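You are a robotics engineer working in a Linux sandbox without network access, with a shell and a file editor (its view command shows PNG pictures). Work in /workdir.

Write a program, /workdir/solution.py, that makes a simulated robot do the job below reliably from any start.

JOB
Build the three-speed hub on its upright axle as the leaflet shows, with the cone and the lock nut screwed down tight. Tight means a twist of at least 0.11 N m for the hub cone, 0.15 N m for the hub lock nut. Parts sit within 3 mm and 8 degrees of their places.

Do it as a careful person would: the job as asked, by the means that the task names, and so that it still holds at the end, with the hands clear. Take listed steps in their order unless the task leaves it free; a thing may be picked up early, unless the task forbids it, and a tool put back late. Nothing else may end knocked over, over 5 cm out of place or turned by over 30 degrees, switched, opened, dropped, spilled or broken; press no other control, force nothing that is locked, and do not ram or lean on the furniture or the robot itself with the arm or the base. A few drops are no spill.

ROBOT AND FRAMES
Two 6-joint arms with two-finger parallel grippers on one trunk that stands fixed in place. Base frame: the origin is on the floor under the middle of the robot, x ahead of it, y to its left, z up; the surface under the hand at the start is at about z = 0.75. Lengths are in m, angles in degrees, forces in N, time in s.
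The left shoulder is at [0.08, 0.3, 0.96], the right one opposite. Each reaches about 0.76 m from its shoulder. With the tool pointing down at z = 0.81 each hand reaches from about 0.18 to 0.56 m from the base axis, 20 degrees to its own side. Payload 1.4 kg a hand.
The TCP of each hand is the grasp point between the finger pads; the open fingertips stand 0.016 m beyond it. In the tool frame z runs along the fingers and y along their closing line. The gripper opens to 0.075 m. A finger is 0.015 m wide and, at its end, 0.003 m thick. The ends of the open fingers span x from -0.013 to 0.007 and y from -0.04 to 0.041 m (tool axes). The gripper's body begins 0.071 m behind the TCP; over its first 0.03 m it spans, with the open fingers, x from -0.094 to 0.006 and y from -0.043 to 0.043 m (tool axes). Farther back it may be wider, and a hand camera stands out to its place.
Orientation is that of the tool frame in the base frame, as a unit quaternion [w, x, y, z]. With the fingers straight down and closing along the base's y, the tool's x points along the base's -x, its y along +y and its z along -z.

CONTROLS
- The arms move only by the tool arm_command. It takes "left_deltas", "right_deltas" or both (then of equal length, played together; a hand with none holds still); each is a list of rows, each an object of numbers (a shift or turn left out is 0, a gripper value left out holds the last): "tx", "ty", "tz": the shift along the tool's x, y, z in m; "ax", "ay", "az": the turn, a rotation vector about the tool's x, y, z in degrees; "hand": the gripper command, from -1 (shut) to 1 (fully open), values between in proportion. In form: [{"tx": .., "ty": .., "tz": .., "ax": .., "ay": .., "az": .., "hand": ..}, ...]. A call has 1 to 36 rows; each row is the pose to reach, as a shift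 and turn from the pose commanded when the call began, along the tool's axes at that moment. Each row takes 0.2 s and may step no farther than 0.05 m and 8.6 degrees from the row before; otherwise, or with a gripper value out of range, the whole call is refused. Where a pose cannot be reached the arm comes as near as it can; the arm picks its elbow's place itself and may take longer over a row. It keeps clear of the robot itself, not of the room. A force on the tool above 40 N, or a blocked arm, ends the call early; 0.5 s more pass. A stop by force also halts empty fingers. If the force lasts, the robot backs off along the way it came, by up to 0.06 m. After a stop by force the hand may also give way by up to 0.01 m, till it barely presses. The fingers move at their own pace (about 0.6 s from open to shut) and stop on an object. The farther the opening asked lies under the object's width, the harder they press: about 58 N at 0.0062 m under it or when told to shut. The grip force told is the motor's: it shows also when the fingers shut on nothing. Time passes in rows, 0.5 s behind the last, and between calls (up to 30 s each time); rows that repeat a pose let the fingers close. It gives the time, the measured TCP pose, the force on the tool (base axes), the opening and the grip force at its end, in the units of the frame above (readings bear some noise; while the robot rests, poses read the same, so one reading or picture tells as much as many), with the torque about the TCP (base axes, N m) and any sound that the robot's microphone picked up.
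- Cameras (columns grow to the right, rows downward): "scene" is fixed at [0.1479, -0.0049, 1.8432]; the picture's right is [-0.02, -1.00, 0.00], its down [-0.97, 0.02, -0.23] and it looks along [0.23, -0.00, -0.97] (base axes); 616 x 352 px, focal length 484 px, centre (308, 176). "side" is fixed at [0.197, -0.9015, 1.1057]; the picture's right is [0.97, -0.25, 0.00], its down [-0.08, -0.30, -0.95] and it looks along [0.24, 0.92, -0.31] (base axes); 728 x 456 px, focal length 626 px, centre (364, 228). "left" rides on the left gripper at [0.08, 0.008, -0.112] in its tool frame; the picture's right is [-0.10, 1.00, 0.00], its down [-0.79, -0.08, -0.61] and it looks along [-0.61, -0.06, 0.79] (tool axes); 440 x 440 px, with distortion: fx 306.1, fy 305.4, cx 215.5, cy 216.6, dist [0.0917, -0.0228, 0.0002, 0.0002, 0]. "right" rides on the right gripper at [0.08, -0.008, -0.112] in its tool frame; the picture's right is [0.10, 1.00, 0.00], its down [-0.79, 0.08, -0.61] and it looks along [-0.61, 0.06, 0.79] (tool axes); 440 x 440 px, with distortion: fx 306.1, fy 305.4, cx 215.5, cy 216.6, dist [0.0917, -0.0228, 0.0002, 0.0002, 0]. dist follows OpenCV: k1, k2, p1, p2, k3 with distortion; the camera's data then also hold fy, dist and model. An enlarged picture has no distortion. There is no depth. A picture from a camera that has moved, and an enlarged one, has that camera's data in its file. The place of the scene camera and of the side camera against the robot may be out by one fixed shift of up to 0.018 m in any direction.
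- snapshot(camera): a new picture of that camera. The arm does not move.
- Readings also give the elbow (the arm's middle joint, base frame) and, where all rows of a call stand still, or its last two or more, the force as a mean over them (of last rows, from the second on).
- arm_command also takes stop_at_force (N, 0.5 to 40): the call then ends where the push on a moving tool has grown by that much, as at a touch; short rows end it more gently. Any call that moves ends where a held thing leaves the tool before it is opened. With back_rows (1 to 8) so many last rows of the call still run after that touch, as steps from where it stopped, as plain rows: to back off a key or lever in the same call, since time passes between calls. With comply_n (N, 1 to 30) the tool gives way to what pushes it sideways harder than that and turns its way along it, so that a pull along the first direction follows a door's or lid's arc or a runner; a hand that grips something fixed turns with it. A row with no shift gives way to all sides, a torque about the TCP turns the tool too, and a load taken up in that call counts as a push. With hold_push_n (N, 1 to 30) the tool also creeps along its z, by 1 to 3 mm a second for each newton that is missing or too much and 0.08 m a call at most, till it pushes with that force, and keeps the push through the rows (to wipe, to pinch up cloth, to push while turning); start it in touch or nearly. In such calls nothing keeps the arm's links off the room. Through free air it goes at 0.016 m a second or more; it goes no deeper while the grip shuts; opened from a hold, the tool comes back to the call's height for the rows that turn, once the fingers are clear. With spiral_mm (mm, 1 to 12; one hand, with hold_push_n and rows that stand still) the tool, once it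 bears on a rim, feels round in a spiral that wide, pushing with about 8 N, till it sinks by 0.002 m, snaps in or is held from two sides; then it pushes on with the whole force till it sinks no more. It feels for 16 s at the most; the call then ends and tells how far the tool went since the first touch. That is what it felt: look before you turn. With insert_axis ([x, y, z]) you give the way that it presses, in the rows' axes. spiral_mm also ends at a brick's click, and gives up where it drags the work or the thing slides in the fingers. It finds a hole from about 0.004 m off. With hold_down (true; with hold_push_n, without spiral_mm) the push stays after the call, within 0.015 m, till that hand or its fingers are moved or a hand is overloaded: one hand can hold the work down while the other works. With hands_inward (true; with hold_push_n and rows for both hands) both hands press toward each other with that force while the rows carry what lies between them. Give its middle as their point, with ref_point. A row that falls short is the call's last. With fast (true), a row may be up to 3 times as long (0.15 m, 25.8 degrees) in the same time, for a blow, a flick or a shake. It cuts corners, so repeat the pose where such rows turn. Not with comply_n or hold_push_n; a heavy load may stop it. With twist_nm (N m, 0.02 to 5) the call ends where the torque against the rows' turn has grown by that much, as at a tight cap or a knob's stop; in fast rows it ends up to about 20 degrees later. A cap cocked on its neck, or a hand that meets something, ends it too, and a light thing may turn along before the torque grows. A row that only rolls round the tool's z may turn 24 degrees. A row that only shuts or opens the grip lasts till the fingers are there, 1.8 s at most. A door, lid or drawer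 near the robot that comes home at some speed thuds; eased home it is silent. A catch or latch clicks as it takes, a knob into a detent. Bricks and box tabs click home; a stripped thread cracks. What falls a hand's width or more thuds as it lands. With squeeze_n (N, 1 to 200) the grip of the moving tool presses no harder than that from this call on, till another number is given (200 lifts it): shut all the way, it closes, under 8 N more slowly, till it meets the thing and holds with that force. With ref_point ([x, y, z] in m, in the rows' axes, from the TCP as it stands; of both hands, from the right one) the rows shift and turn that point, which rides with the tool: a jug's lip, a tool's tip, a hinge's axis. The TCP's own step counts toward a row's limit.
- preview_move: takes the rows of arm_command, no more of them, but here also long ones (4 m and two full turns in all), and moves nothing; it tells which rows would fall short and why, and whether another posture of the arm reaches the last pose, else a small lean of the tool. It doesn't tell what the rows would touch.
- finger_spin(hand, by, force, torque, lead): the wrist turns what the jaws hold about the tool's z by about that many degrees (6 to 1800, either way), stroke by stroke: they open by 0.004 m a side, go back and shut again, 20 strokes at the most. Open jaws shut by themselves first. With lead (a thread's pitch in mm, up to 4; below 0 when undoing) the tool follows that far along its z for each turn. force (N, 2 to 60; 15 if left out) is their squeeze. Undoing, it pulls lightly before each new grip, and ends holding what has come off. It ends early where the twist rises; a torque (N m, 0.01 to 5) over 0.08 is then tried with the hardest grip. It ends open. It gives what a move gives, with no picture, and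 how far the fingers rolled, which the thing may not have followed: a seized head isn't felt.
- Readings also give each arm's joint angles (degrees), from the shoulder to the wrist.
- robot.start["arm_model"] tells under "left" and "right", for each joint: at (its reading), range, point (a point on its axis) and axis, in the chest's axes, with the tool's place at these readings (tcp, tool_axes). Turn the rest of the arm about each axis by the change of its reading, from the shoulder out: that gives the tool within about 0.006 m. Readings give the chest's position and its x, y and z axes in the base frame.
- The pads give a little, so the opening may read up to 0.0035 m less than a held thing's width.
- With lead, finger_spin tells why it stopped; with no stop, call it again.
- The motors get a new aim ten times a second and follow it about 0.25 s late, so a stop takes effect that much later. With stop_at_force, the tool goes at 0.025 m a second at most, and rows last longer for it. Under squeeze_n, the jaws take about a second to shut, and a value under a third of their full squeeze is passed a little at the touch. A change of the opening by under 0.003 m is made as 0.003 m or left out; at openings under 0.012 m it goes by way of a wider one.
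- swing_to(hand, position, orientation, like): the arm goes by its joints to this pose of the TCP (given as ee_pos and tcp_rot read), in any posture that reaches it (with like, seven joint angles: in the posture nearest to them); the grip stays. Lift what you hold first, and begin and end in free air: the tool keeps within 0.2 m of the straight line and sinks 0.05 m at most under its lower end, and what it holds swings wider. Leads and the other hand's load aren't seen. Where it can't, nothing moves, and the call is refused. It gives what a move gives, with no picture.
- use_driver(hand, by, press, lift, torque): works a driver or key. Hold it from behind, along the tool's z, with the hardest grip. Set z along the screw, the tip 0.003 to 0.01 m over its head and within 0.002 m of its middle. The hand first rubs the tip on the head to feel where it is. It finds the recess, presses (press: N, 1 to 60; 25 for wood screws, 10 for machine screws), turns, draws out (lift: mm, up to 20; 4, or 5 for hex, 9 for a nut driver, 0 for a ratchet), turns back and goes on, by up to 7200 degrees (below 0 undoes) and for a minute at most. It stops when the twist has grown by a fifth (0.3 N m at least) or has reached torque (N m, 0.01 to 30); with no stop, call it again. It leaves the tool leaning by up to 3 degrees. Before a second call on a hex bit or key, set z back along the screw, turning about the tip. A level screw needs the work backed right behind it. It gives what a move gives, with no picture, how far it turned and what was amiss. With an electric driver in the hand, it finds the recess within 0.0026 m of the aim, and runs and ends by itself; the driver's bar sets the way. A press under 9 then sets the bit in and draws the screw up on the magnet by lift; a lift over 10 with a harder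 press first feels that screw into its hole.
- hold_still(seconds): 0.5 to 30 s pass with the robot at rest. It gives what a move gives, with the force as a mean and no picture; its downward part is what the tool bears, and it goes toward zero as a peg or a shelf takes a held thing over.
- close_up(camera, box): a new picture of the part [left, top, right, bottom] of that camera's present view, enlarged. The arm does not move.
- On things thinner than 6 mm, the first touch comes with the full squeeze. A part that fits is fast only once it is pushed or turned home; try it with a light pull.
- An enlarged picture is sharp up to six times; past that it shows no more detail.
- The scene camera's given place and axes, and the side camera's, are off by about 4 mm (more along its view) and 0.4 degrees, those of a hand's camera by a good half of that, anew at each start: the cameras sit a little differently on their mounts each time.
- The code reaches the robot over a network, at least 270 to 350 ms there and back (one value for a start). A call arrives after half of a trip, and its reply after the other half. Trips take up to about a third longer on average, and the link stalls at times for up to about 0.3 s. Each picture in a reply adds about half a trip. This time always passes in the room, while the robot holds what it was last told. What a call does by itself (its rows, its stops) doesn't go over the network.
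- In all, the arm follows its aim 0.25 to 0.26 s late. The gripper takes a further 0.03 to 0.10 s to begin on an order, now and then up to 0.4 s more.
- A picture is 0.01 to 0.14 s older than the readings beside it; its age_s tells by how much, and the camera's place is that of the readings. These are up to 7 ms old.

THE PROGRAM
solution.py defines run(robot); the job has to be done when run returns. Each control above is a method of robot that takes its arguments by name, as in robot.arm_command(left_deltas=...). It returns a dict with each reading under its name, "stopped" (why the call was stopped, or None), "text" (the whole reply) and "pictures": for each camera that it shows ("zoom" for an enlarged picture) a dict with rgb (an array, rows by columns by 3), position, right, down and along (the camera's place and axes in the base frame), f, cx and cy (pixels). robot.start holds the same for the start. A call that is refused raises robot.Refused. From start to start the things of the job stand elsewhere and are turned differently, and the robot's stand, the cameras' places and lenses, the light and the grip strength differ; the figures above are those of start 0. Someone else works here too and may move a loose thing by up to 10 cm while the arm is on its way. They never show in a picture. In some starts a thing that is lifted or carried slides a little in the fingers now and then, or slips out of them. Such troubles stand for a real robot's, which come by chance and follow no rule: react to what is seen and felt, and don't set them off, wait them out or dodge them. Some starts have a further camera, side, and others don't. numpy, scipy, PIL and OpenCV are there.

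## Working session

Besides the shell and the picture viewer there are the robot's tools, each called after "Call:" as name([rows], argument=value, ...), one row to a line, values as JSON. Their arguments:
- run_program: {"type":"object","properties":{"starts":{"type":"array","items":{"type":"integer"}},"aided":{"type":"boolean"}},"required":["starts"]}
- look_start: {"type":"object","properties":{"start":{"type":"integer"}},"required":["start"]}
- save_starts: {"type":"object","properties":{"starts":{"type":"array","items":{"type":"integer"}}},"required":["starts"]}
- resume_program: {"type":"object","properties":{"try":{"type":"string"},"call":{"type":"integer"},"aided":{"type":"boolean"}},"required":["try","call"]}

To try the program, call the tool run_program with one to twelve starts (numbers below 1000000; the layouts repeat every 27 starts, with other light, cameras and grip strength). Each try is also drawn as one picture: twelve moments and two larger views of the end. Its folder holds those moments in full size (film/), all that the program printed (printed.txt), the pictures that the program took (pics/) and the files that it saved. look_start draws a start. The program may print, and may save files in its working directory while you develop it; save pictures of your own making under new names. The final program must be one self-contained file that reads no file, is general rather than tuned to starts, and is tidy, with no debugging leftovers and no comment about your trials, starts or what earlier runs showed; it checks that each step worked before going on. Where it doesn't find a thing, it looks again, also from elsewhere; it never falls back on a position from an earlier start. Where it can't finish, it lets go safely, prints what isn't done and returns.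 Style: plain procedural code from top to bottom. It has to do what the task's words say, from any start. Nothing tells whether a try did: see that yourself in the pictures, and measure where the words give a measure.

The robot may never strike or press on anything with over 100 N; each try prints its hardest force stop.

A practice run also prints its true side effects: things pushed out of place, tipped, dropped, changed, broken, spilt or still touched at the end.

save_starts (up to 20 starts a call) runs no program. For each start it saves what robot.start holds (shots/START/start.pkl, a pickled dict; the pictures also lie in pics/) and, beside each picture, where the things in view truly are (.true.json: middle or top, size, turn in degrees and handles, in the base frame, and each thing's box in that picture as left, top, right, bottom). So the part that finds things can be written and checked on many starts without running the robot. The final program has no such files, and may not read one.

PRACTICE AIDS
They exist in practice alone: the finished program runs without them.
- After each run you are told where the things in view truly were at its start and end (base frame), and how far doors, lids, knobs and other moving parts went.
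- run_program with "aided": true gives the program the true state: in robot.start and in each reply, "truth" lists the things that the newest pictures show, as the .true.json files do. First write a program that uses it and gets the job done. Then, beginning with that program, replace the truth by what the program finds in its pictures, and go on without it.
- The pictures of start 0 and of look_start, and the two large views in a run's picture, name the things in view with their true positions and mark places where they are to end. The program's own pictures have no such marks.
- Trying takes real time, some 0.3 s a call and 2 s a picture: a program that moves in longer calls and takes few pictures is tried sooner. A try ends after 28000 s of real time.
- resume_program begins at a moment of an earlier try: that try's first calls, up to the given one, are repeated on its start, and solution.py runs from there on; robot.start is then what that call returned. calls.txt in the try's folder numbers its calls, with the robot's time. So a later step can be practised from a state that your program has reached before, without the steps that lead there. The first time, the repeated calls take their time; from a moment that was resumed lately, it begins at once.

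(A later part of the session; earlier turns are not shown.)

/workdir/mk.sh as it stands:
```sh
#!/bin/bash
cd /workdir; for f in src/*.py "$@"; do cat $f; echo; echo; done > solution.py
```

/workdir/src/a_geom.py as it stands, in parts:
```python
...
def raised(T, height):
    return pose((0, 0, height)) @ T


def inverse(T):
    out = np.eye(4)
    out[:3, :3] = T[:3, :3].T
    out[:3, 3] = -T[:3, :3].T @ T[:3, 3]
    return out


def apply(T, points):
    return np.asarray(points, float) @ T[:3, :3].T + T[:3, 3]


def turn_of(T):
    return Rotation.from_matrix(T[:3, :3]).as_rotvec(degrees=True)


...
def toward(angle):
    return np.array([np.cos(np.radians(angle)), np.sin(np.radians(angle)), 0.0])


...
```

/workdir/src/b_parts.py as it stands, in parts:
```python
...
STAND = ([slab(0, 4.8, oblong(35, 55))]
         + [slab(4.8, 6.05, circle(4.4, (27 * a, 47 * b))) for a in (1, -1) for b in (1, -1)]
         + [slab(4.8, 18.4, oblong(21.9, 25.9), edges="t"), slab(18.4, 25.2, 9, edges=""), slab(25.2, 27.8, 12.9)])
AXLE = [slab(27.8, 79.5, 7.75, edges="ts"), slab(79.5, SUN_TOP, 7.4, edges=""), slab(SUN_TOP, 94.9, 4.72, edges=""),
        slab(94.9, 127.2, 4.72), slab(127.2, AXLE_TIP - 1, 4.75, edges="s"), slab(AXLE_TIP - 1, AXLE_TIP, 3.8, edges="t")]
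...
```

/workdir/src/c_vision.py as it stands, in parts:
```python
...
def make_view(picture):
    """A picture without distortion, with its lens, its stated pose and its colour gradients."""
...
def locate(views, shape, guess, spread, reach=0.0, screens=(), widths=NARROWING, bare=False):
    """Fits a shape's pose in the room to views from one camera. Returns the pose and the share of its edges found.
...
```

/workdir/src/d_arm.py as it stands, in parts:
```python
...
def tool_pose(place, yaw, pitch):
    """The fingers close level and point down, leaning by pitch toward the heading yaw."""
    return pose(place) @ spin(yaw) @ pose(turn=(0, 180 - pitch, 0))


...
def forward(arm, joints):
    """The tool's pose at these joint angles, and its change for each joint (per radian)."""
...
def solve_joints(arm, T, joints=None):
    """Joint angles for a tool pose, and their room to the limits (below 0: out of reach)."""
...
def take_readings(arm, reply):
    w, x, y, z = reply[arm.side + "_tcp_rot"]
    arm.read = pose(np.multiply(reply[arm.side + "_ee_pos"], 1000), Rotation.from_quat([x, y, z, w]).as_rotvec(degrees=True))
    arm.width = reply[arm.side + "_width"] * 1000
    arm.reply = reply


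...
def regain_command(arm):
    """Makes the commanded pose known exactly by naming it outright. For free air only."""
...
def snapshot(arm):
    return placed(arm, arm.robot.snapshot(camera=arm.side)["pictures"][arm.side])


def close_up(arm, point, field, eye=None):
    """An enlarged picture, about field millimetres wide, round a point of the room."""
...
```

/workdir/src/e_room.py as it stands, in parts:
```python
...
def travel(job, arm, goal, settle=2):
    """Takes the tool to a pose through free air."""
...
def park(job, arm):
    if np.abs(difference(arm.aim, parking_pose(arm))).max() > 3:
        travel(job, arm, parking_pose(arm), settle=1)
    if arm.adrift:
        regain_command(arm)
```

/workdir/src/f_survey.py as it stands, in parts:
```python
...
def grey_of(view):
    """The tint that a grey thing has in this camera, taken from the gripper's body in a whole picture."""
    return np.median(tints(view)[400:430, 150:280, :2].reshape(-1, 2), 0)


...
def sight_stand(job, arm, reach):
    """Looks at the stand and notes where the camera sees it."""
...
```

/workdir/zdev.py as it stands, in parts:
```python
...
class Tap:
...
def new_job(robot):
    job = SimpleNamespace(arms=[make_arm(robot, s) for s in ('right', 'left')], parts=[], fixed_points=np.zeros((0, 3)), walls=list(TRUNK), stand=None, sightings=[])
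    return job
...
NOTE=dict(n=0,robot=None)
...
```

```bash
cd /workdir && cat > x4.py <<'E'
def run(robot):
    cv2.setNumThreads(1)
    robot=Tap(robot); NOTE['robot']=robot; job=new_job(robot); rng=np.random.default_rng(0); out=[]
    for a in job.arms:
        a.grey=grey_of(make_view(robot.start['pictures'][a.side])); a.aim=raised(a.aim,50); regain_command(a); park(job,a)
    for a in job.arms:
        az=-a.outward*33
        travel(job,a,tool_pose(a.points[0]*(1,1,0)+(290 if a.side=='right' else 420)*toward(az)+(0,0,990),az,20 if a.side=='right' else 30))
        v=snapshot(a)
        if job.stand is None: sight_stand(job,a,25)
        c=c0=solve_joints(a,a.command)[0]
        for k in range(60):
            c=c+rng.normal(0,1,6)*np.array([.25,.3,.4,.7,.9,.9])*(1 if k%4 else 2.5)-0.15*(c-c0)
            C=forward(a,c)[0]; st=inverse(a.command)@C; n=(1,3,3)[k%3]
            r=robot.arm_command(**{a.side+'_deltas':[dict(zip(('tx','ty','tz','ax','ay','az'),np.r_[st[:3,3]/1000,turn_of(st)].tolist()))]*n}); a.command=C; take_readings(a,r)
            v=close_up(a,apply(job.stand,(0,0,45)),210)
            S,f=locate([v],STAND+AXLE,job.stand,(5,5,5,2,2,2),14,widths=(3,1.5,.7,.4)) if a.side=='right' else (np.eye(4),0)
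            out.append((a.side,n,c,solve_joints(a,v.read)[0],solve_joints(a,a.read)[0],inverse(v.eye)@S,f,v.stated))
        park(job,a)
    pickle.dump(out,open('out.pkl','wb'))
E
./mk.sh zdev.py x4.py
```

```text
(no output)
```

Call:
run_program(starts=[0,1,3])

```text
start 0: the program crashed; ended at 124 s after 129 calls; force stops 0; side effects: none; picture: runs/015_start0/film.png
truly, at the start (base frame, m): large hub ball cage middle [0.436, -0.236, 0.753], turned 66.0 degrees; sprocket driver middle [0.301, 0.285, 0.762], turned -131.0 degrees; brass ball ring middle [0.556, 0.297, 0.756], turned 57.0 degrees; red clutch spring middle [0.268, 0.03, 0.754], turned 122.0 degrees; sliding clutch middle [0.412, 0.287, 0.754], turned 44.0 degrees; planet carrier middle [0.233, -0.069, 0.764], turned 62.0 degrees; toothed gear ring middle [0.235, -0.295, 0.771], turned -39.0 degrees; pawl plate middle [0.338, -0.043, 0.759], turned -170.0 degrees; hub shell middle [0.467, -0.361, 0.792], turned -130.0 degrees; small hub ball cage middle [0.38, -0.239, 0.753], turned 103.0 degrees; green axle spacer middle [0.386, -0.397, 0.754], turned 79.0 degrees; planet gear middle [0.323, 0.028, 0.756], turned 55.0 degrees; planet gear middle [0.461, -0.018, 0.756], turned 50.0 degrees; planet gear middle [0.501, 0.117, 0.756], turned 83.0 degrees; blue pawl middle [0.289, -0.393, 0.755], turned 96.0 degrees; blue pawl middle [0.289, -0.09, 0.755], turned 168.0 degrees
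truly, at the end (base frame, m): large hub ball cage middle [0.436, -0.236, 0.753], turned 66.0 degrees; sprocket driver middle [0.301, 0.285, 0.762], turned -131.0 degrees; brass ball ring middle [0.556, 0.297, 0.756], turned 57.0 degrees; red clutch spring middle [0.268, 0.03, 0.754], turned 122.0 degrees; sliding clutch middle [0.412, 0.287, 0.754], turned 44.0 degrees; planet carrier middle [0.233, -0.069, 0.764], turned 62.0 degrees; toothed gear ring middle [0.235, -0.295, 0.771], turned -39.0 degrees; pawl plate middle [0.338, -0.043, 0.759], turned -170.0 degrees; hub shell middle [0.467, -0.361, 0.792], turned -130.0 degrees; small hub ball cage middle [0.38, -0.239, 0.753], turned 103.0 degrees; green axle spacer middle [0.386, -0.397, 0.754], turned 79.0 degrees; planet gear middle [0.323, 0.028, 0.756], turned 55.0 degrees; planet gear middle [0.461, -0.018, 0.756], turned 50.0 degrees; planet gear middle [0.501, 0.117, 0.756], turned 83.0 degrees; blue pawl middle [0.289, -0.393, 0.755], turned 96.0 degrees; blue pawl middle [0.289, -0.09, 0.755], turned 168.0 degrees
Traceback (most recent call last):
  File "solution.py", line 593, in follow
    reply = arm.robot.arm_command(**{arm.side + "_deltas": rows}, **options)
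  File "solution.py", line 1160, in call
    r = f(**k); s.wall += time.time() - t; s.t = r.get('t', s.t)
Refused: row 1 steps farther than a row can; nothing moved

The above exception was the direct cause of the following exception:

Traceback (most recent call last):
  File "solution.py", line 1223, in run
    park(job,a)
    ~~~~^^^^^^^
  File "solution.py", line 761, in park
    travel(job, arm, parking_pose(arm), settle=1)
    ~~~~~~^^^^^^^^^^^^^^^^^^^^^^^^^^^^^^^^^^^^^^^
  File "solution.py", line 751, in travel
    if not follow(arm, rows + [goal] * settle):
           ~~~~~~^^^^^^^^^^^^^^^^^^^^^^^^^^^^^
  File "solution.py", line 595, in follow
    raise Trouble(f"the {arm.side} arm refused a move: {refusal}") from refusal
<run_path>.Trouble: the right arm refused a move: row 1 steps farther than a row can; nothing moved

start 1: the program crashed; ended at 131 s after 129 calls; force stops 0; side effects: none; picture: runs/015_start1/film.png
truly, at the start (base frame, m): large hub ball cage middle [0.229, 0.26, 0.753], turned -20.0 degrees; sprocket driver middle [0.463, 0.133, 0.762], turned 166.0 degrees; brass ball ring middle [0.33, 0.386, 0.756], turned 57.0 degrees; red clutch spring middle [0.591, 0.263, 0.754], turned 163.0 degrees; sliding clutch middle [0.502, -0.035, 0.754], turned -65.0 degrees; planet carrier middle [0.396, 0.297, 0.764], turned 58.0 degrees; toothed gear ring middle [0.294, 0.108, 0.771], turned -141.0 degrees; pawl plate middle [0.519, -0.356, 0.759], turned 11.0 degrees; hub shell middle [0.334, -0.277, 0.792], turned 92.0 degrees; small hub ball cage middle [0.451, -0.165, 0.753], turned -147.0 degrees; green axle spacer middle [0.327, -0.382, 0.754], turned -96.0 degrees; planet gear middle [0.301, -0.204, 0.756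], turned 33.0 degrees; planet gear middle [0.41, -0.072, 0.756], turned 57.0 degrees; planet gear middle [0.507, 0.334, 0.756], turned 39.0 degrees; blue pawl middle [0.403, 0.023, 0.755], turned 11.0 degrees; blue pawl middle [0.515, -0.265, 0.755], turned 7.0 degrees
truly, at the end (base frame, m): sprocket driver middle [0.463, 0.133, 0.762], turned 166.0 degrees; brass ball ring middle [0.33, 0.386, 0.756], turned 57.0 degrees; red clutch spring middle [0.591, 0.263, 0.754], turned 163.0 degrees; sliding clutch middle [0.502, -0.035, 0.754], turned -65.0 degrees; planet carrier middle [0.396, 0.297, 0.764], turned 58.0 degrees; toothed gear ring middle [0.294, 0.108, 0.771], turned -141.0 degrees; pawl plate middle [0.519, -0.356, 0.759], turned 11.0 degrees; hub shell middle [0.334, -0.277, 0.792], turned 92.0 degrees; small hub ball cage middle [0.451, -0.165, 0.753], turned -147.0 degrees; green axle spacer middle [0.327, -0.382, 0.754], turned -96.0 degrees; planet gear middle [0.301, -0.204, 0.756], turned 33.0 degrees; planet gear middle [0.41, -0.072, 0.756], turned 57.0 degrees; planet gear middle [0.507, 0.334, 0.756], turned 39.0 degrees; blue pawl middle [0.403, 0.023, 0.755], turned 11.0 degrees; blue pawl middle [0.515, -0.265, 0.755], turned 7.0 degrees; hub cone middle [0.372, -0.21, 0.755], turned 89.0 degrees
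Traceback (most recent call last):
  File "solution.py", line 593, in follow
    reply = arm.robot.arm_command(**{arm.side + "_deltas": rows}, **options)
  File "solution.py", line 1160, in call
    r = f(**k); s.wall += time.time() - t; s.t = r.get('t', s.t)
Refused: row 1 steps farther than a row can; nothing moved

The above exception was the direct cause of the following exception:

Traceback (most recent call last):
  File "solution.py", line 1223, in run
    park(job,a)
    ~~~~^^^^^^^
  File "solution.py", line 761, in park
    travel(job, arm, parking_pose(arm), settle=1)
    ~~~~~~^^^^^^^^^^^^^^^^^^^^^^^^^^^^^^^^^^^^^^^
  File "solution.py", line 751, in travel
    if not follow(arm, rows + [goal] * settle):
           ~~~~~~^^^^^^^^^^^^^^^^^^^^^^^^^^^^^
  File "solution.py", line 595, in follow
    raise Trouble(f"the {arm.side} arm refused a move: {refusal}") from refusal
<run_path>.Trouble: the right arm refused a move: row 1 steps farther than a row can; nothing moved

start 3: the program crashed; ended at 125 s after 129 calls; force stops 0; side effects: none; picture: runs/015_start3/film.png
truly, at the start (base frame, m): large hub ball cage middle [0.273, 0.064, 0.753], turned -124.0 degrees; sprocket driver middle [0.434, 0.222, 0.762], turned 80.0 degrees; brass ball ring middle [0.243, 0.17, 0.756], turned 8.0 degrees; red clutch spring middle [0.217, -0.157, 0.754], turned -70.0 degrees; sliding clutch middle [0.469, 0.143, 0.754], turned -139.0 degrees; planet carrier middle [0.342, 0.139, 0.764], turned 25.0 degrees; toothed gear ring middle [0.404, -0.136, 0.771], turned 154.0 degrees; pawl plate middle [0.391, -0.458, 0.759], turned -138.0 degrees; hub shell middle [0.579, -0.448, 0.792], turned 82.0 degrees; small hub ball cage middle [0.398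, -0.28, 0.753], turned -48.0 degrees; green axle spacer middle [0.431, -0.206, 0.754], turned 147.0 degrees; planet gear middle [0.529, 0.313, 0.756], turned 124.0 degrees; planet gear middle [0.457, -0.003, 0.756], turned 13.0 degrees; planet gear middle [0.309, -0.127, 0.756], turned 168.0 degrees; blue pawl middle [0.464, -0.09, 0.755], turned 19.0 degrees; blue pawl middle [0.524, -0.2, 0.755], turned 0.0 degrees
truly, at the end (base frame, m): large hub ball cage middle [0.273, 0.064, 0.753], turned -124.0 degrees; sprocket driver middle [0.434, 0.222, 0.762], turned 80.0 degrees; brass ball ring middle [0.243, 0.17, 0.756], turned 8.0 degrees; red clutch spring middle [0.217, -0.157, 0.754], turned -70.0 degrees; sliding clutch middle [0.469, 0.143, 0.754], turned -139.0 degrees; planet carrier middle [0.342, 0.139, 0.764], turned 25.0 degrees; toothed gear ring middle [0.404, -0.136, 0.771], turned 154.0 degrees; pawl plate middle [0.391, -0.458, 0.759], turned -138.0 degrees; hub shell middle [0.579, -0.448, 0.792], turned 82.0 degrees; small hub ball cage middle [0.398, -0.28, 0.753], turned -48.0 degrees; green axle spacer middle [0.431, -0.206, 0.754], turned 147.0 degrees; planet gear middle [0.529, 0.313, 0.756], turned 124.0 degrees; planet gear middle [0.457, -0.003, 0.756], turned 13.0 degrees; planet gear middle [0.309, -0.127, 0.756], turned 168.0 degrees; blue pawl middle [0.464, -0.09, 0.755], turned 19.0 degrees; blue pawl middle [0.524, -0.2, 0.755], turned 0.0 degrees
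Traceback (most recent call last):
  File "solution.py", line 593, in follow
    reply = arm.robot.arm_command(**{arm.side + "_deltas": rows}, **options)
  File "solution.py", line 1160, in call
    r = f(**k); s.wall += time.time() - t; s.t = r.get('t', s.t)
Refused: row 1 steps farther than a row can; nothing moved

The above exception was the direct cause of the following exception:

Traceback (most recent call last):
  File "solution.py", line 1223, in run
    park(job,a)
    ~~~~^^^^^^^
  File "solution.py", line 761, in park
    travel(job, arm, parking_pose(arm), settle=1)
    ~~~~~~^^^^^^^^^^^^^^^^^^^^^^^^^^^^^^^^^^^^^^^
  File "solution.py", line 751, in travel
    if not follow(arm, rows + [goal] * settle):
           ~~~~~~^^^^^^^^^^^^^^^^^^^^^^^^^^^^^
  File "solution.py", line 595, in follow
    raise Trouble(f"the {arm.side} arm refused a move: {refusal}") from refusal
<run_path>.Trouble: the right arm refused a move: row 1 steps farther than a row can; nothing moved
```

```bash
cd /workdir && ls && wc -l src/* *.py && cat mk.sh && ls runs
```

```text
dev.py
e1.py
e2.py
e3.py
e4.py
e5.py
lib0.py
mk.sh
mont.py
pics
runs
shapes0.py
shots
solution.py
src
start0
t1.py
t10.py
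t11.py
t12.py
t13.py
t14.py
t15.py
t16.py
t17.py
t18.py
t19.py
t2.py
t20.py
t21.py
t22.py
t23.py
t24.py
t25.py
t26.py
t27.py
t3.py
t4.py
t5.py
t6.py
t7.py
t8.py
t9.py
tmp
x1.py
x2.py
x3.py
x4.py
zdev.py
   201 src/a_geom.py
    75 src/b_parts.py
   165 src/c_vision.py
   208 src/d_arm.py
   106 src/e_room.py
   101 src/f_survey.py
   278 src/h_handle.py
    61 dev.py
    21 e1.py
    27 e2.py
    49 e3.py
    25 e4.py
    19 e5.py
   102 lib0.py
    16 mont.py
    28 shapes0.py
  1226 solution.py
    12 t1.py
    14 t10.py
     7 t11.py
    16 t12.py
    20 t13.py
    29 t14.py
    11 t15.py
    25 t16.py
    12 t17.py
    37 t18.py
     6 t19.py
     9 t2.py
     5 t20.py
    11 t21.py
     5 t22.py
     5 t23.py
    26 t24.py
    13 t25.py
     9 t26.py
     7 t27.py
    29 t3.py
     7 t4.py
     8 t5.py
    27 t6.py
     8 t7.py
    38 t8.py
    17 t9.py
    36 x1.py
    30 x2.py
    68 x3.py
    20 x4.py
    54 zdev.py
  3329 total
#!/bin/bash
cd /workdir; for f in src/*.py "$@"; do cat $f; echo; echo; done > solution.py
003_start0
004_start0
005_start0
006_start0
007_start0
008_start0
008_start1
008_start2
009_start0
010_start0
010_start1
010_start3
011_start0
012_start0
013_start0
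013_start27
014_start0
015_start0
015_start1
015_start3
```

```bash
cd /workdir && cat src/a_geom.py src/b_parts.py
```

```text
from types import SimpleNamespace

import cv2
import numpy as np
from scipy.optimize import least_squares
from scipy.spatial import ConvexHull
from scipy.spatial.transform import Rotation


class Trouble(Exception):
    """A step did not work out."""


# ---------------------------------------------------------------- poses (4 x 4, millimetres and degrees)

UP = np.array([0.0, 0.0, 1.0])


def pose(shift=(0, 0, 0), turn=(0, 0, 0)):
    T = np.eye(4)
    T[:3, :3] = cv2.Rodrigues(np.radians(np.asarray(turn, float)))[0]
    T[:3, 3] = shift
    return T


def spin(angle):
    return pose(turn=(0, 0, angle))


def raised(T, height):
    return pose((0, 0, height)) @ T


def inverse(T):
    out = np.eye(4)
    out[:3, :3] = T[:3, :3].T
    out[:3, 3] = -T[:3, :3].T @ T[:3, 3]
    return out


def apply(T, points):
    return np.asarray(points, float) @ T[:3, :3].T + T[:3, 3]


def turn_of(T):
    return Rotation.from_matrix(T[:3, :3]).as_rotvec(degrees=True)


def nudged(T, change):
    """T shifted by change[:3] and turned by change[3:6] about its own origin, both in the outer axes."""
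    out = pose(turn=change[3:6]) @ T
    out[:3, 3] = T[:3, 3] + change[:3]
    return out


def difference(A, B):
    """The change that nudges B into A."""
    return np.r_[A[:3, 3] - B[:3, 3], turn_of(A @ inverse(B))]


def unit(v):
    return v / np.maximum(np.linalg.norm(v, axis=-1, keepdims=True), 1e-9)


def heading(v):
    return np.degrees(np.arctan2(v[1], v[0]))


def toward(angle):
    return np.array([np.cos(np.radians(angle)), np.sin(np.radians(angle)), 0.0])


def wrap(angle, period=360.0):
    return (angle + period / 2) % period - period / 2


def yaw_of(T):
    """The heading of a frame whose y axis is level."""
    return wrap(heading(T[:3, 1]) - 90)


def lean_of(T):
    return np.degrees(np.arccos(np.clip(T[2, 2], -1, 1)))


# ---------------------------------------------------------------- shapes: stacks of extruded outlines

def circle(radius, at=(0, 0), corners=64):
    angle = np.arange(corners) * 2 * np.pi / corners
    return np.c_[np.cos(angle), np.sin(angle)] * radius + at[:2]


def oblong(half_x, half_y, at=(0, 0)):
    return np.array([(1, 1), (-1, 1), (-1, -1), (1, -1)]) * (half_x, half_y) + np.asarray(at[:2], float)


def toothed(count, profile):
    """An outline that repeats a profile of (share of one pitch, radius) count times."""
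    return np.array([toward((k + share) * 360 / count)[:2] * radius for k in range(count) for share, radius in profile])


def slab(low, high, outline, *holes, edges="tbs"):
    """An extruded outline with holes. edges names those that show: top, bottom, sides."""
    loops = [circle(loop) if np.isscalar(loop) else np.asarray(loop, float) for loop in (outline,) + holes]
    middle = (loops[0].max(0) + loops[0].min(0)) / 2
    reach = np.linalg.norm(loops[0] - middle, axis=1).max() + 0.3
    solid = np.zeros((int(reach * 20) + 1,) * 2, np.uint8)
    cv2.fillPoly(solid, [np.round((loop - middle + reach) * 10).astype(np.int32) for loop in loops], 1)
    solid = cv2.erode(solid, np.ones((5, 5)), borderValue=0)
    return dict(low=low, high=high, loops=loops, edges=edges, middle=middle, reach=reach, solid=solid)


def along_loop(loop, spacing):
    """Evenly spaced points on a closed outline, with their directions."""
    side = np.roll(loop, -1, 0) - loop
    run = np.r_[0, np.cumsum(np.linalg.norm(side, axis=1))]
    count = max(8, int(run[-1] / spacing))
    at = (np.arange(count) + 0.5) * run[-1] / count
    k = np.searchsorted(run, at) - 1
    return loop[k] + unit(side[k]) * (at - run[k])[:, None], unit(side[k])


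def studs(shape):
    """Points on a shape's outside, to keep clear of."""
    return np.array([(x, y, z) for piece in shape for x, y in along_loop(piece["loops"][0], 3)[0]
                     for z in np.linspace(piece["high"], piece["low"], 1 + int(np.ceil((piece["high"] - piece["low"] - 1.2) / 5)))])


def edge_points(shape, eye, spacing):
    """Points along a shape's edges and contours as seen from eye, with their directions."""
    points, directions = [np.zeros((0, 3))], [np.zeros((0, 3))]
    for piece in shape:
        for loop in piece["loops"]:
            flat, ahead = along_loop(loop, spacing)
            side = unit(np.roll(loop, -1, 0) - loop)
            for mark, z in (("b", piece["low"]), ("t", piece["high"])):
                if mark in piece["edges"]:
                    points.append(np.c_[flat, np.full(len(flat), z)])
                    directions.append(np.c_[ahead, np.zeros(len(flat))])
            if "s" in piece["edges"]:
                facing = side[:, 1] * (eye[0] - loop[:, 0]) > side[:, 0] * (eye[1] - loop[:, 1])
                sharp = (side * np.roll(side, 1, 0)).sum(1) < 0.75
                count = max(1, int((piece["high"] - piece["low"]) / spacing))
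                z = piece["low"] + (np.arange(count) + 0.5) * (piece["high"] - piece["low"]) / count
                for corner in loop[(facing != np.roll(facing, 1)) | sharp]:
                    points.append(np.c_[np.tile(corner, (count, 1)), z])
                    directions.append(np.tile(UP, (count, 1)))
    return np.concatenate(points), np.concatenate(directions)


def hidden(shape, points, eye):
    """Which points have some of the shape between them and the eye (all in the shape's frame)."""
    out = np.zeros(len(points), bool)
    ray = eye - points
    rise = np.where(np.abs(ray[:, 2]) < 1e-6, 1e-6, ray[:, 2])
    level = np.maximum((ray[:, :2] ** 2).sum(1), 1e-9)
    for piece in shape:
        ends = (np.array([[piece["low"] + 0.1], [piece["high"] - 0.1]]) - points[:, 2]) / rise
        off = points[:, :2] - piece["middle"]
        nearest = -(off * ray[:, :2]).sum(1) / level
        half = np.sqrt(np.maximum(nearest ** 2 - ((off ** 2).sum(1) - piece["reach"] ** 2) / level, 0))
        first = np.maximum(np.maximum(ends.min(0), nearest - half), 0)
        last = np.minimum(np.minimum(ends.max(0), nearest + half), 1)
        k = np.nonzero((last > first) & ~out)[0]
        if len(k):
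            t = first[k, None] + (last - first)[k, None] * np.linspace(0.01, 0.99, 40)
            cell = (off[k, None] + t[..., None] * ray[k, None, :2] + piece["reach"]) * 10 + 0.5
            cell = np.clip(cell.astype(int), 0, len(piece["solid"]) - 1)
            out[k] = piece["solid"][cell[..., 1], cell[..., 0]].any(1)
    return out



# ---------------------------------------------------------------- convex solids

def convex(corners):
    corners = np.asarray(corners, float)
    return SimpleNamespace(corners=corners, planes=np.unique(ConvexHull(corners).equations.round(6), axis=0))


def box(xs, ys, zs):
    return np.array([(x, y, z) for x in xs for y in ys for z in zs], float)


def prism(radius, low, high):
    return np.array([(x, y, z) for x, y in circle(radius * 1.035, corners=12) for z in (low, high)])


def distance_to(solid, points):
    """A lower bound for each point's distance from a convex solid; negative inside."""
    return (points @ solid.planes[:, :3].T + solid.planes[:, 3]).max(1)


def behind(solid, points, eye):
    """Which points have the convex solid between them and the eye."""
    height = points @ solid.planes[:, :3].T + solid.planes[:, 3]
    rate = solid.planes[:, :3] @ eye + solid.planes[:, 3] - height
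    crossing = -height / np.where(np.abs(rate) < 1e-9, 1e-9, rate)
    enter = np.where(rate < 0, crossing, 0).max(1).clip(0)
    leave = np.where(rate >= 0, crossing, 1).min(1)
    return enter < leave
# ---------------------------------------------------------------- the stand and the parts (origin: middle of the underside)

AXLE_TIP = 160.9
SUN_TOP = 92.3
LEAD = 1.5
STAND = ([slab(0, 4.8, oblong(35, 55))]
         + [slab(4.8, 6.05, circle(4.4, (27 * a, 47 * b))) for a in (1, -1) for b in (1, -1)]
         + [slab(4.8, 18.4, oblong(21.9, 25.9), edges="t"), slab(18.4, 25.2, 9, edges=""), slab(25.2, 27.8, 12.9)])
AXLE = [slab(27.8, 79.5, 7.75, edges="ts"), slab(79.5, SUN_TOP, 7.4, edges=""), slab(SUN_TOP, 94.9, 4.72, edges=""),
        slab(94.9, 127.2, 4.72), slab(127.2, AXLE_TIP - 1, 4.75, edges="s"), slab(AXLE_TIP - 1, AXLE_TIP, 3.8, edges="t")]
FINGER_RIM = np.array([(0, 13.8), (1, 14.2), (1.8, 14.9), (2.5, 14.2), (2.9, 13), (7.2, -12), (15, -31)])
PLANET_PINS = [spin(angle) @ pose((14.25, 0, 8)) for angle in (-30, 90, 210)]
PAWL_PINS = [spin(angle) @ pose((15.5, 0, 8), (0, 0, 90)) for angle in (0, 180)]


def finger_rims(width):
    """The outer rims of the two fingers as the hand's camera sees them, and their pose in the tool's frame."""
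    line = np.r_[FINGER_RIM, FINGER_RIM[-2:0:-1]] + (width / 2, 0)
    return [slab(5.9, 6, line * (sign, 1), edges="t") for sign in (1, -1)], pose(turn=np.full(3, 120 / 3 ** 0.5))


def ball_cage(radius, bore):
    return [slab(0, 0.8, radius, bore), slab(0.8, 6.1, radius - 1, bore + 1, edges=""), slab(6.1, 6.9, radius, bore)]


def pins(places, radius, top):
    return [piece for T in places for piece in (slab(8, top - 0.8, circle(radius, T[:2, 3], 24)),
                                                slab(top - 0.8, top, circle(radius - 0.8, T[:2, 3], 24), edges="t"))]


def make_kind(name, colour, shape, period, width, band, grips=None, middle=0.0, flips=False):
    """A kind of part. It looks the same every period degrees (0: round) and, if it flips, upside down.

    The fingers take it by its width, in a band of heights round the point (middle, 0); grips lists the headings
    that the hand may have against it.
    """
    points = studs(shape)
    return SimpleNamespace(name=name, colour=colour, shape=shape, period=period, width=width, band=band, flips=flips,
                           grips=range(0, 360, 10) if grips is None else grips, middle=middle, studs=points,
                           radius=np.linalg.norm(points[:, :2] - (middle, 0), axis=1).max(), height=points[:, 2].max())


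PAWL_OUTLINE = [4.03 * toward(angle)[:2] for angle in np.linspace(80, 280, 25)] + [(14.45, -1.42), (14.45, 1.42)]
CLUTCH_OUTLINE = [apply(spin(angle), corner)[:2] for angle in range(0, 360, 90)
                  for corner in [(17, -3.5, 0), (17, 3.5, 0)] + [12 * toward(a) for a in np.linspace(17, 73, 10)]]

LARGE_CAGE = make_kind("large ball cage", "brass", ball_cage(12.87, 8.47), 0, 25.7, (1, 7), flips=True)
DRIVER = make_kind("sprocket driver", "grey", [
    slab(0, 2.5, toothed(14, [(-0.37, 25.1), (-0.07, 31.2), (0.07, 31.2), (0.37, 25.1)]), 8.27), slab(2.5, 6.05, 18.65, 8.27, edges="ts"),
    slab(6.05, 23.7, 16.24, 8.27, edges="s"), slab(23.7, 24.8, 15.65, 9.4, edges="t")], 360 / 14, 32.5, (15, 25))
BALL_RING = make_kind("brass ball ring", "brass", [
    slab(0.6, 2.6, 28, 16.4, edges="bs"), slab(2.6, 3.2, 27.4, 16.5, edges="t"), slab(3.2, 11.2, 24.8, 16.35, edges="ts"),
    slab(11.2, 11.8, 24.2, 16.35, edges="t")], 0, 49.6, (4.5, 12))
SPRING = make_kind("red spring", "red", [slab(0.6, 8, 10.8, 8.85)], 0, 22, (1, 8.5), flips=True)
CLUTCH = make_kind("sliding clutch", "grey", [slab(0, 7.8, CLUTCH_OUTLINE, 8.34)], 90, 34, (1, 8), range(0, 360, 90), flips=True)
CARRIER = make_kind("planet carrier", "grey", [slab(0.6, 7.4, 20.5, 8.27), slab(7.4, 8, 19.9, 9.2, edges="t")]
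                    + pins(PLANET_PINS, 2.2, 27.1), 120, 41, (1, 8))
PLANET = make_kind("planet gear", "brass", [slab(0, 12, toothed(14, [(-0.36, 5.83), (-0.14, 7.08), (0.14, 7.08), (0.36, 5.83)]), 2.37)],
                   360 / 14, 13, (4, 12), flips=True)
GEAR_RING = make_kind("gear ring", "grey", [slab(0, 41.9, 24.4, 22, edges="bs"), slab(30, 42.3, 22, 20.3, edges=""),
                                            slab(41.9, 42.4, 23.9, 22, edges="t")], 0, 48.8, (30, 42))
PLATE = make_kind("pawl plate", "grey", [slab(0, 7.9, 20.5, 8.2, *[circle(2.42, T[:2, 3], 24) for T in PLANET_PINS]),
                                         slab(7.9, 15.6, 10.6, 8.2, edges="ts"), slab(15.6, 16, 10.2, 8.6, edges="t")]
                  + pins(PAWL_PINS, 1.82, 17), 360, 41, (1.5, 8))
PAWL = make_kind("blue pawl", "blue", [slab(0, 8.85, PAWL_OUTLINE, 2)], 360, 18.5, (3, 9), (90, 270), 5.2, flips=True)
SHELL = make_kind("hub shell", "grey", [
    slab(0, 4.3, 27.8, edges="bs"), slab(4.3, 6.55, 36), slab(6.55, 62.3, 27.8, edges="s"), slab(62.3, 64.6, 36),
    slab(64.6, 72.7, 27.9, edges="ts"), slab(72.7, 79.8, 19.05, 5.36, edges="ts"), slab(79.8, 83.2, 19.05, 11.46, edges="s"),
    slab(83.2, 84, 18.25, 12.26, edges="t")], 0, 38.1, (74.5, 84))
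SMALL_CAGE = make_kind("small ball cage", "brass", ball_cage(10.88, 5.48), 0, 21.8, (1, 7), flips=True)
CONE = make_kind("hub cone", "grey", [slab(0, 10.2, 12.2, 4.85), slab(10.2, 10.8, 11.6, 5.95, edges="t")], 0, 24.5, (3, 11), flips=True)
SPACER = make_kind("green spacer", "green", [slab(0.5, 7.4, 10.03, 5.3), slab(7.4, 8.05, 9.5, 6.05, edges="t")], 0, 20, (1, 8), flips=True)
NUT = make_kind("lock nut", "grey", [slab(0, 8, circle(9.86, corners=6), 5.22)], 60, 17, (1.5, 8), range(0, 360, 60), flips=True)
ORDER = [LARGE_CAGE, DRIVER, BALL_RING, SPRING, CLUTCH, CARRIER, PLANET, PLANET, PLANET, GEAR_RING, PLATE, PAWL, PAWL,
         SHELL, SMALL_CAGE, CONE, SPACER, NUT]
```

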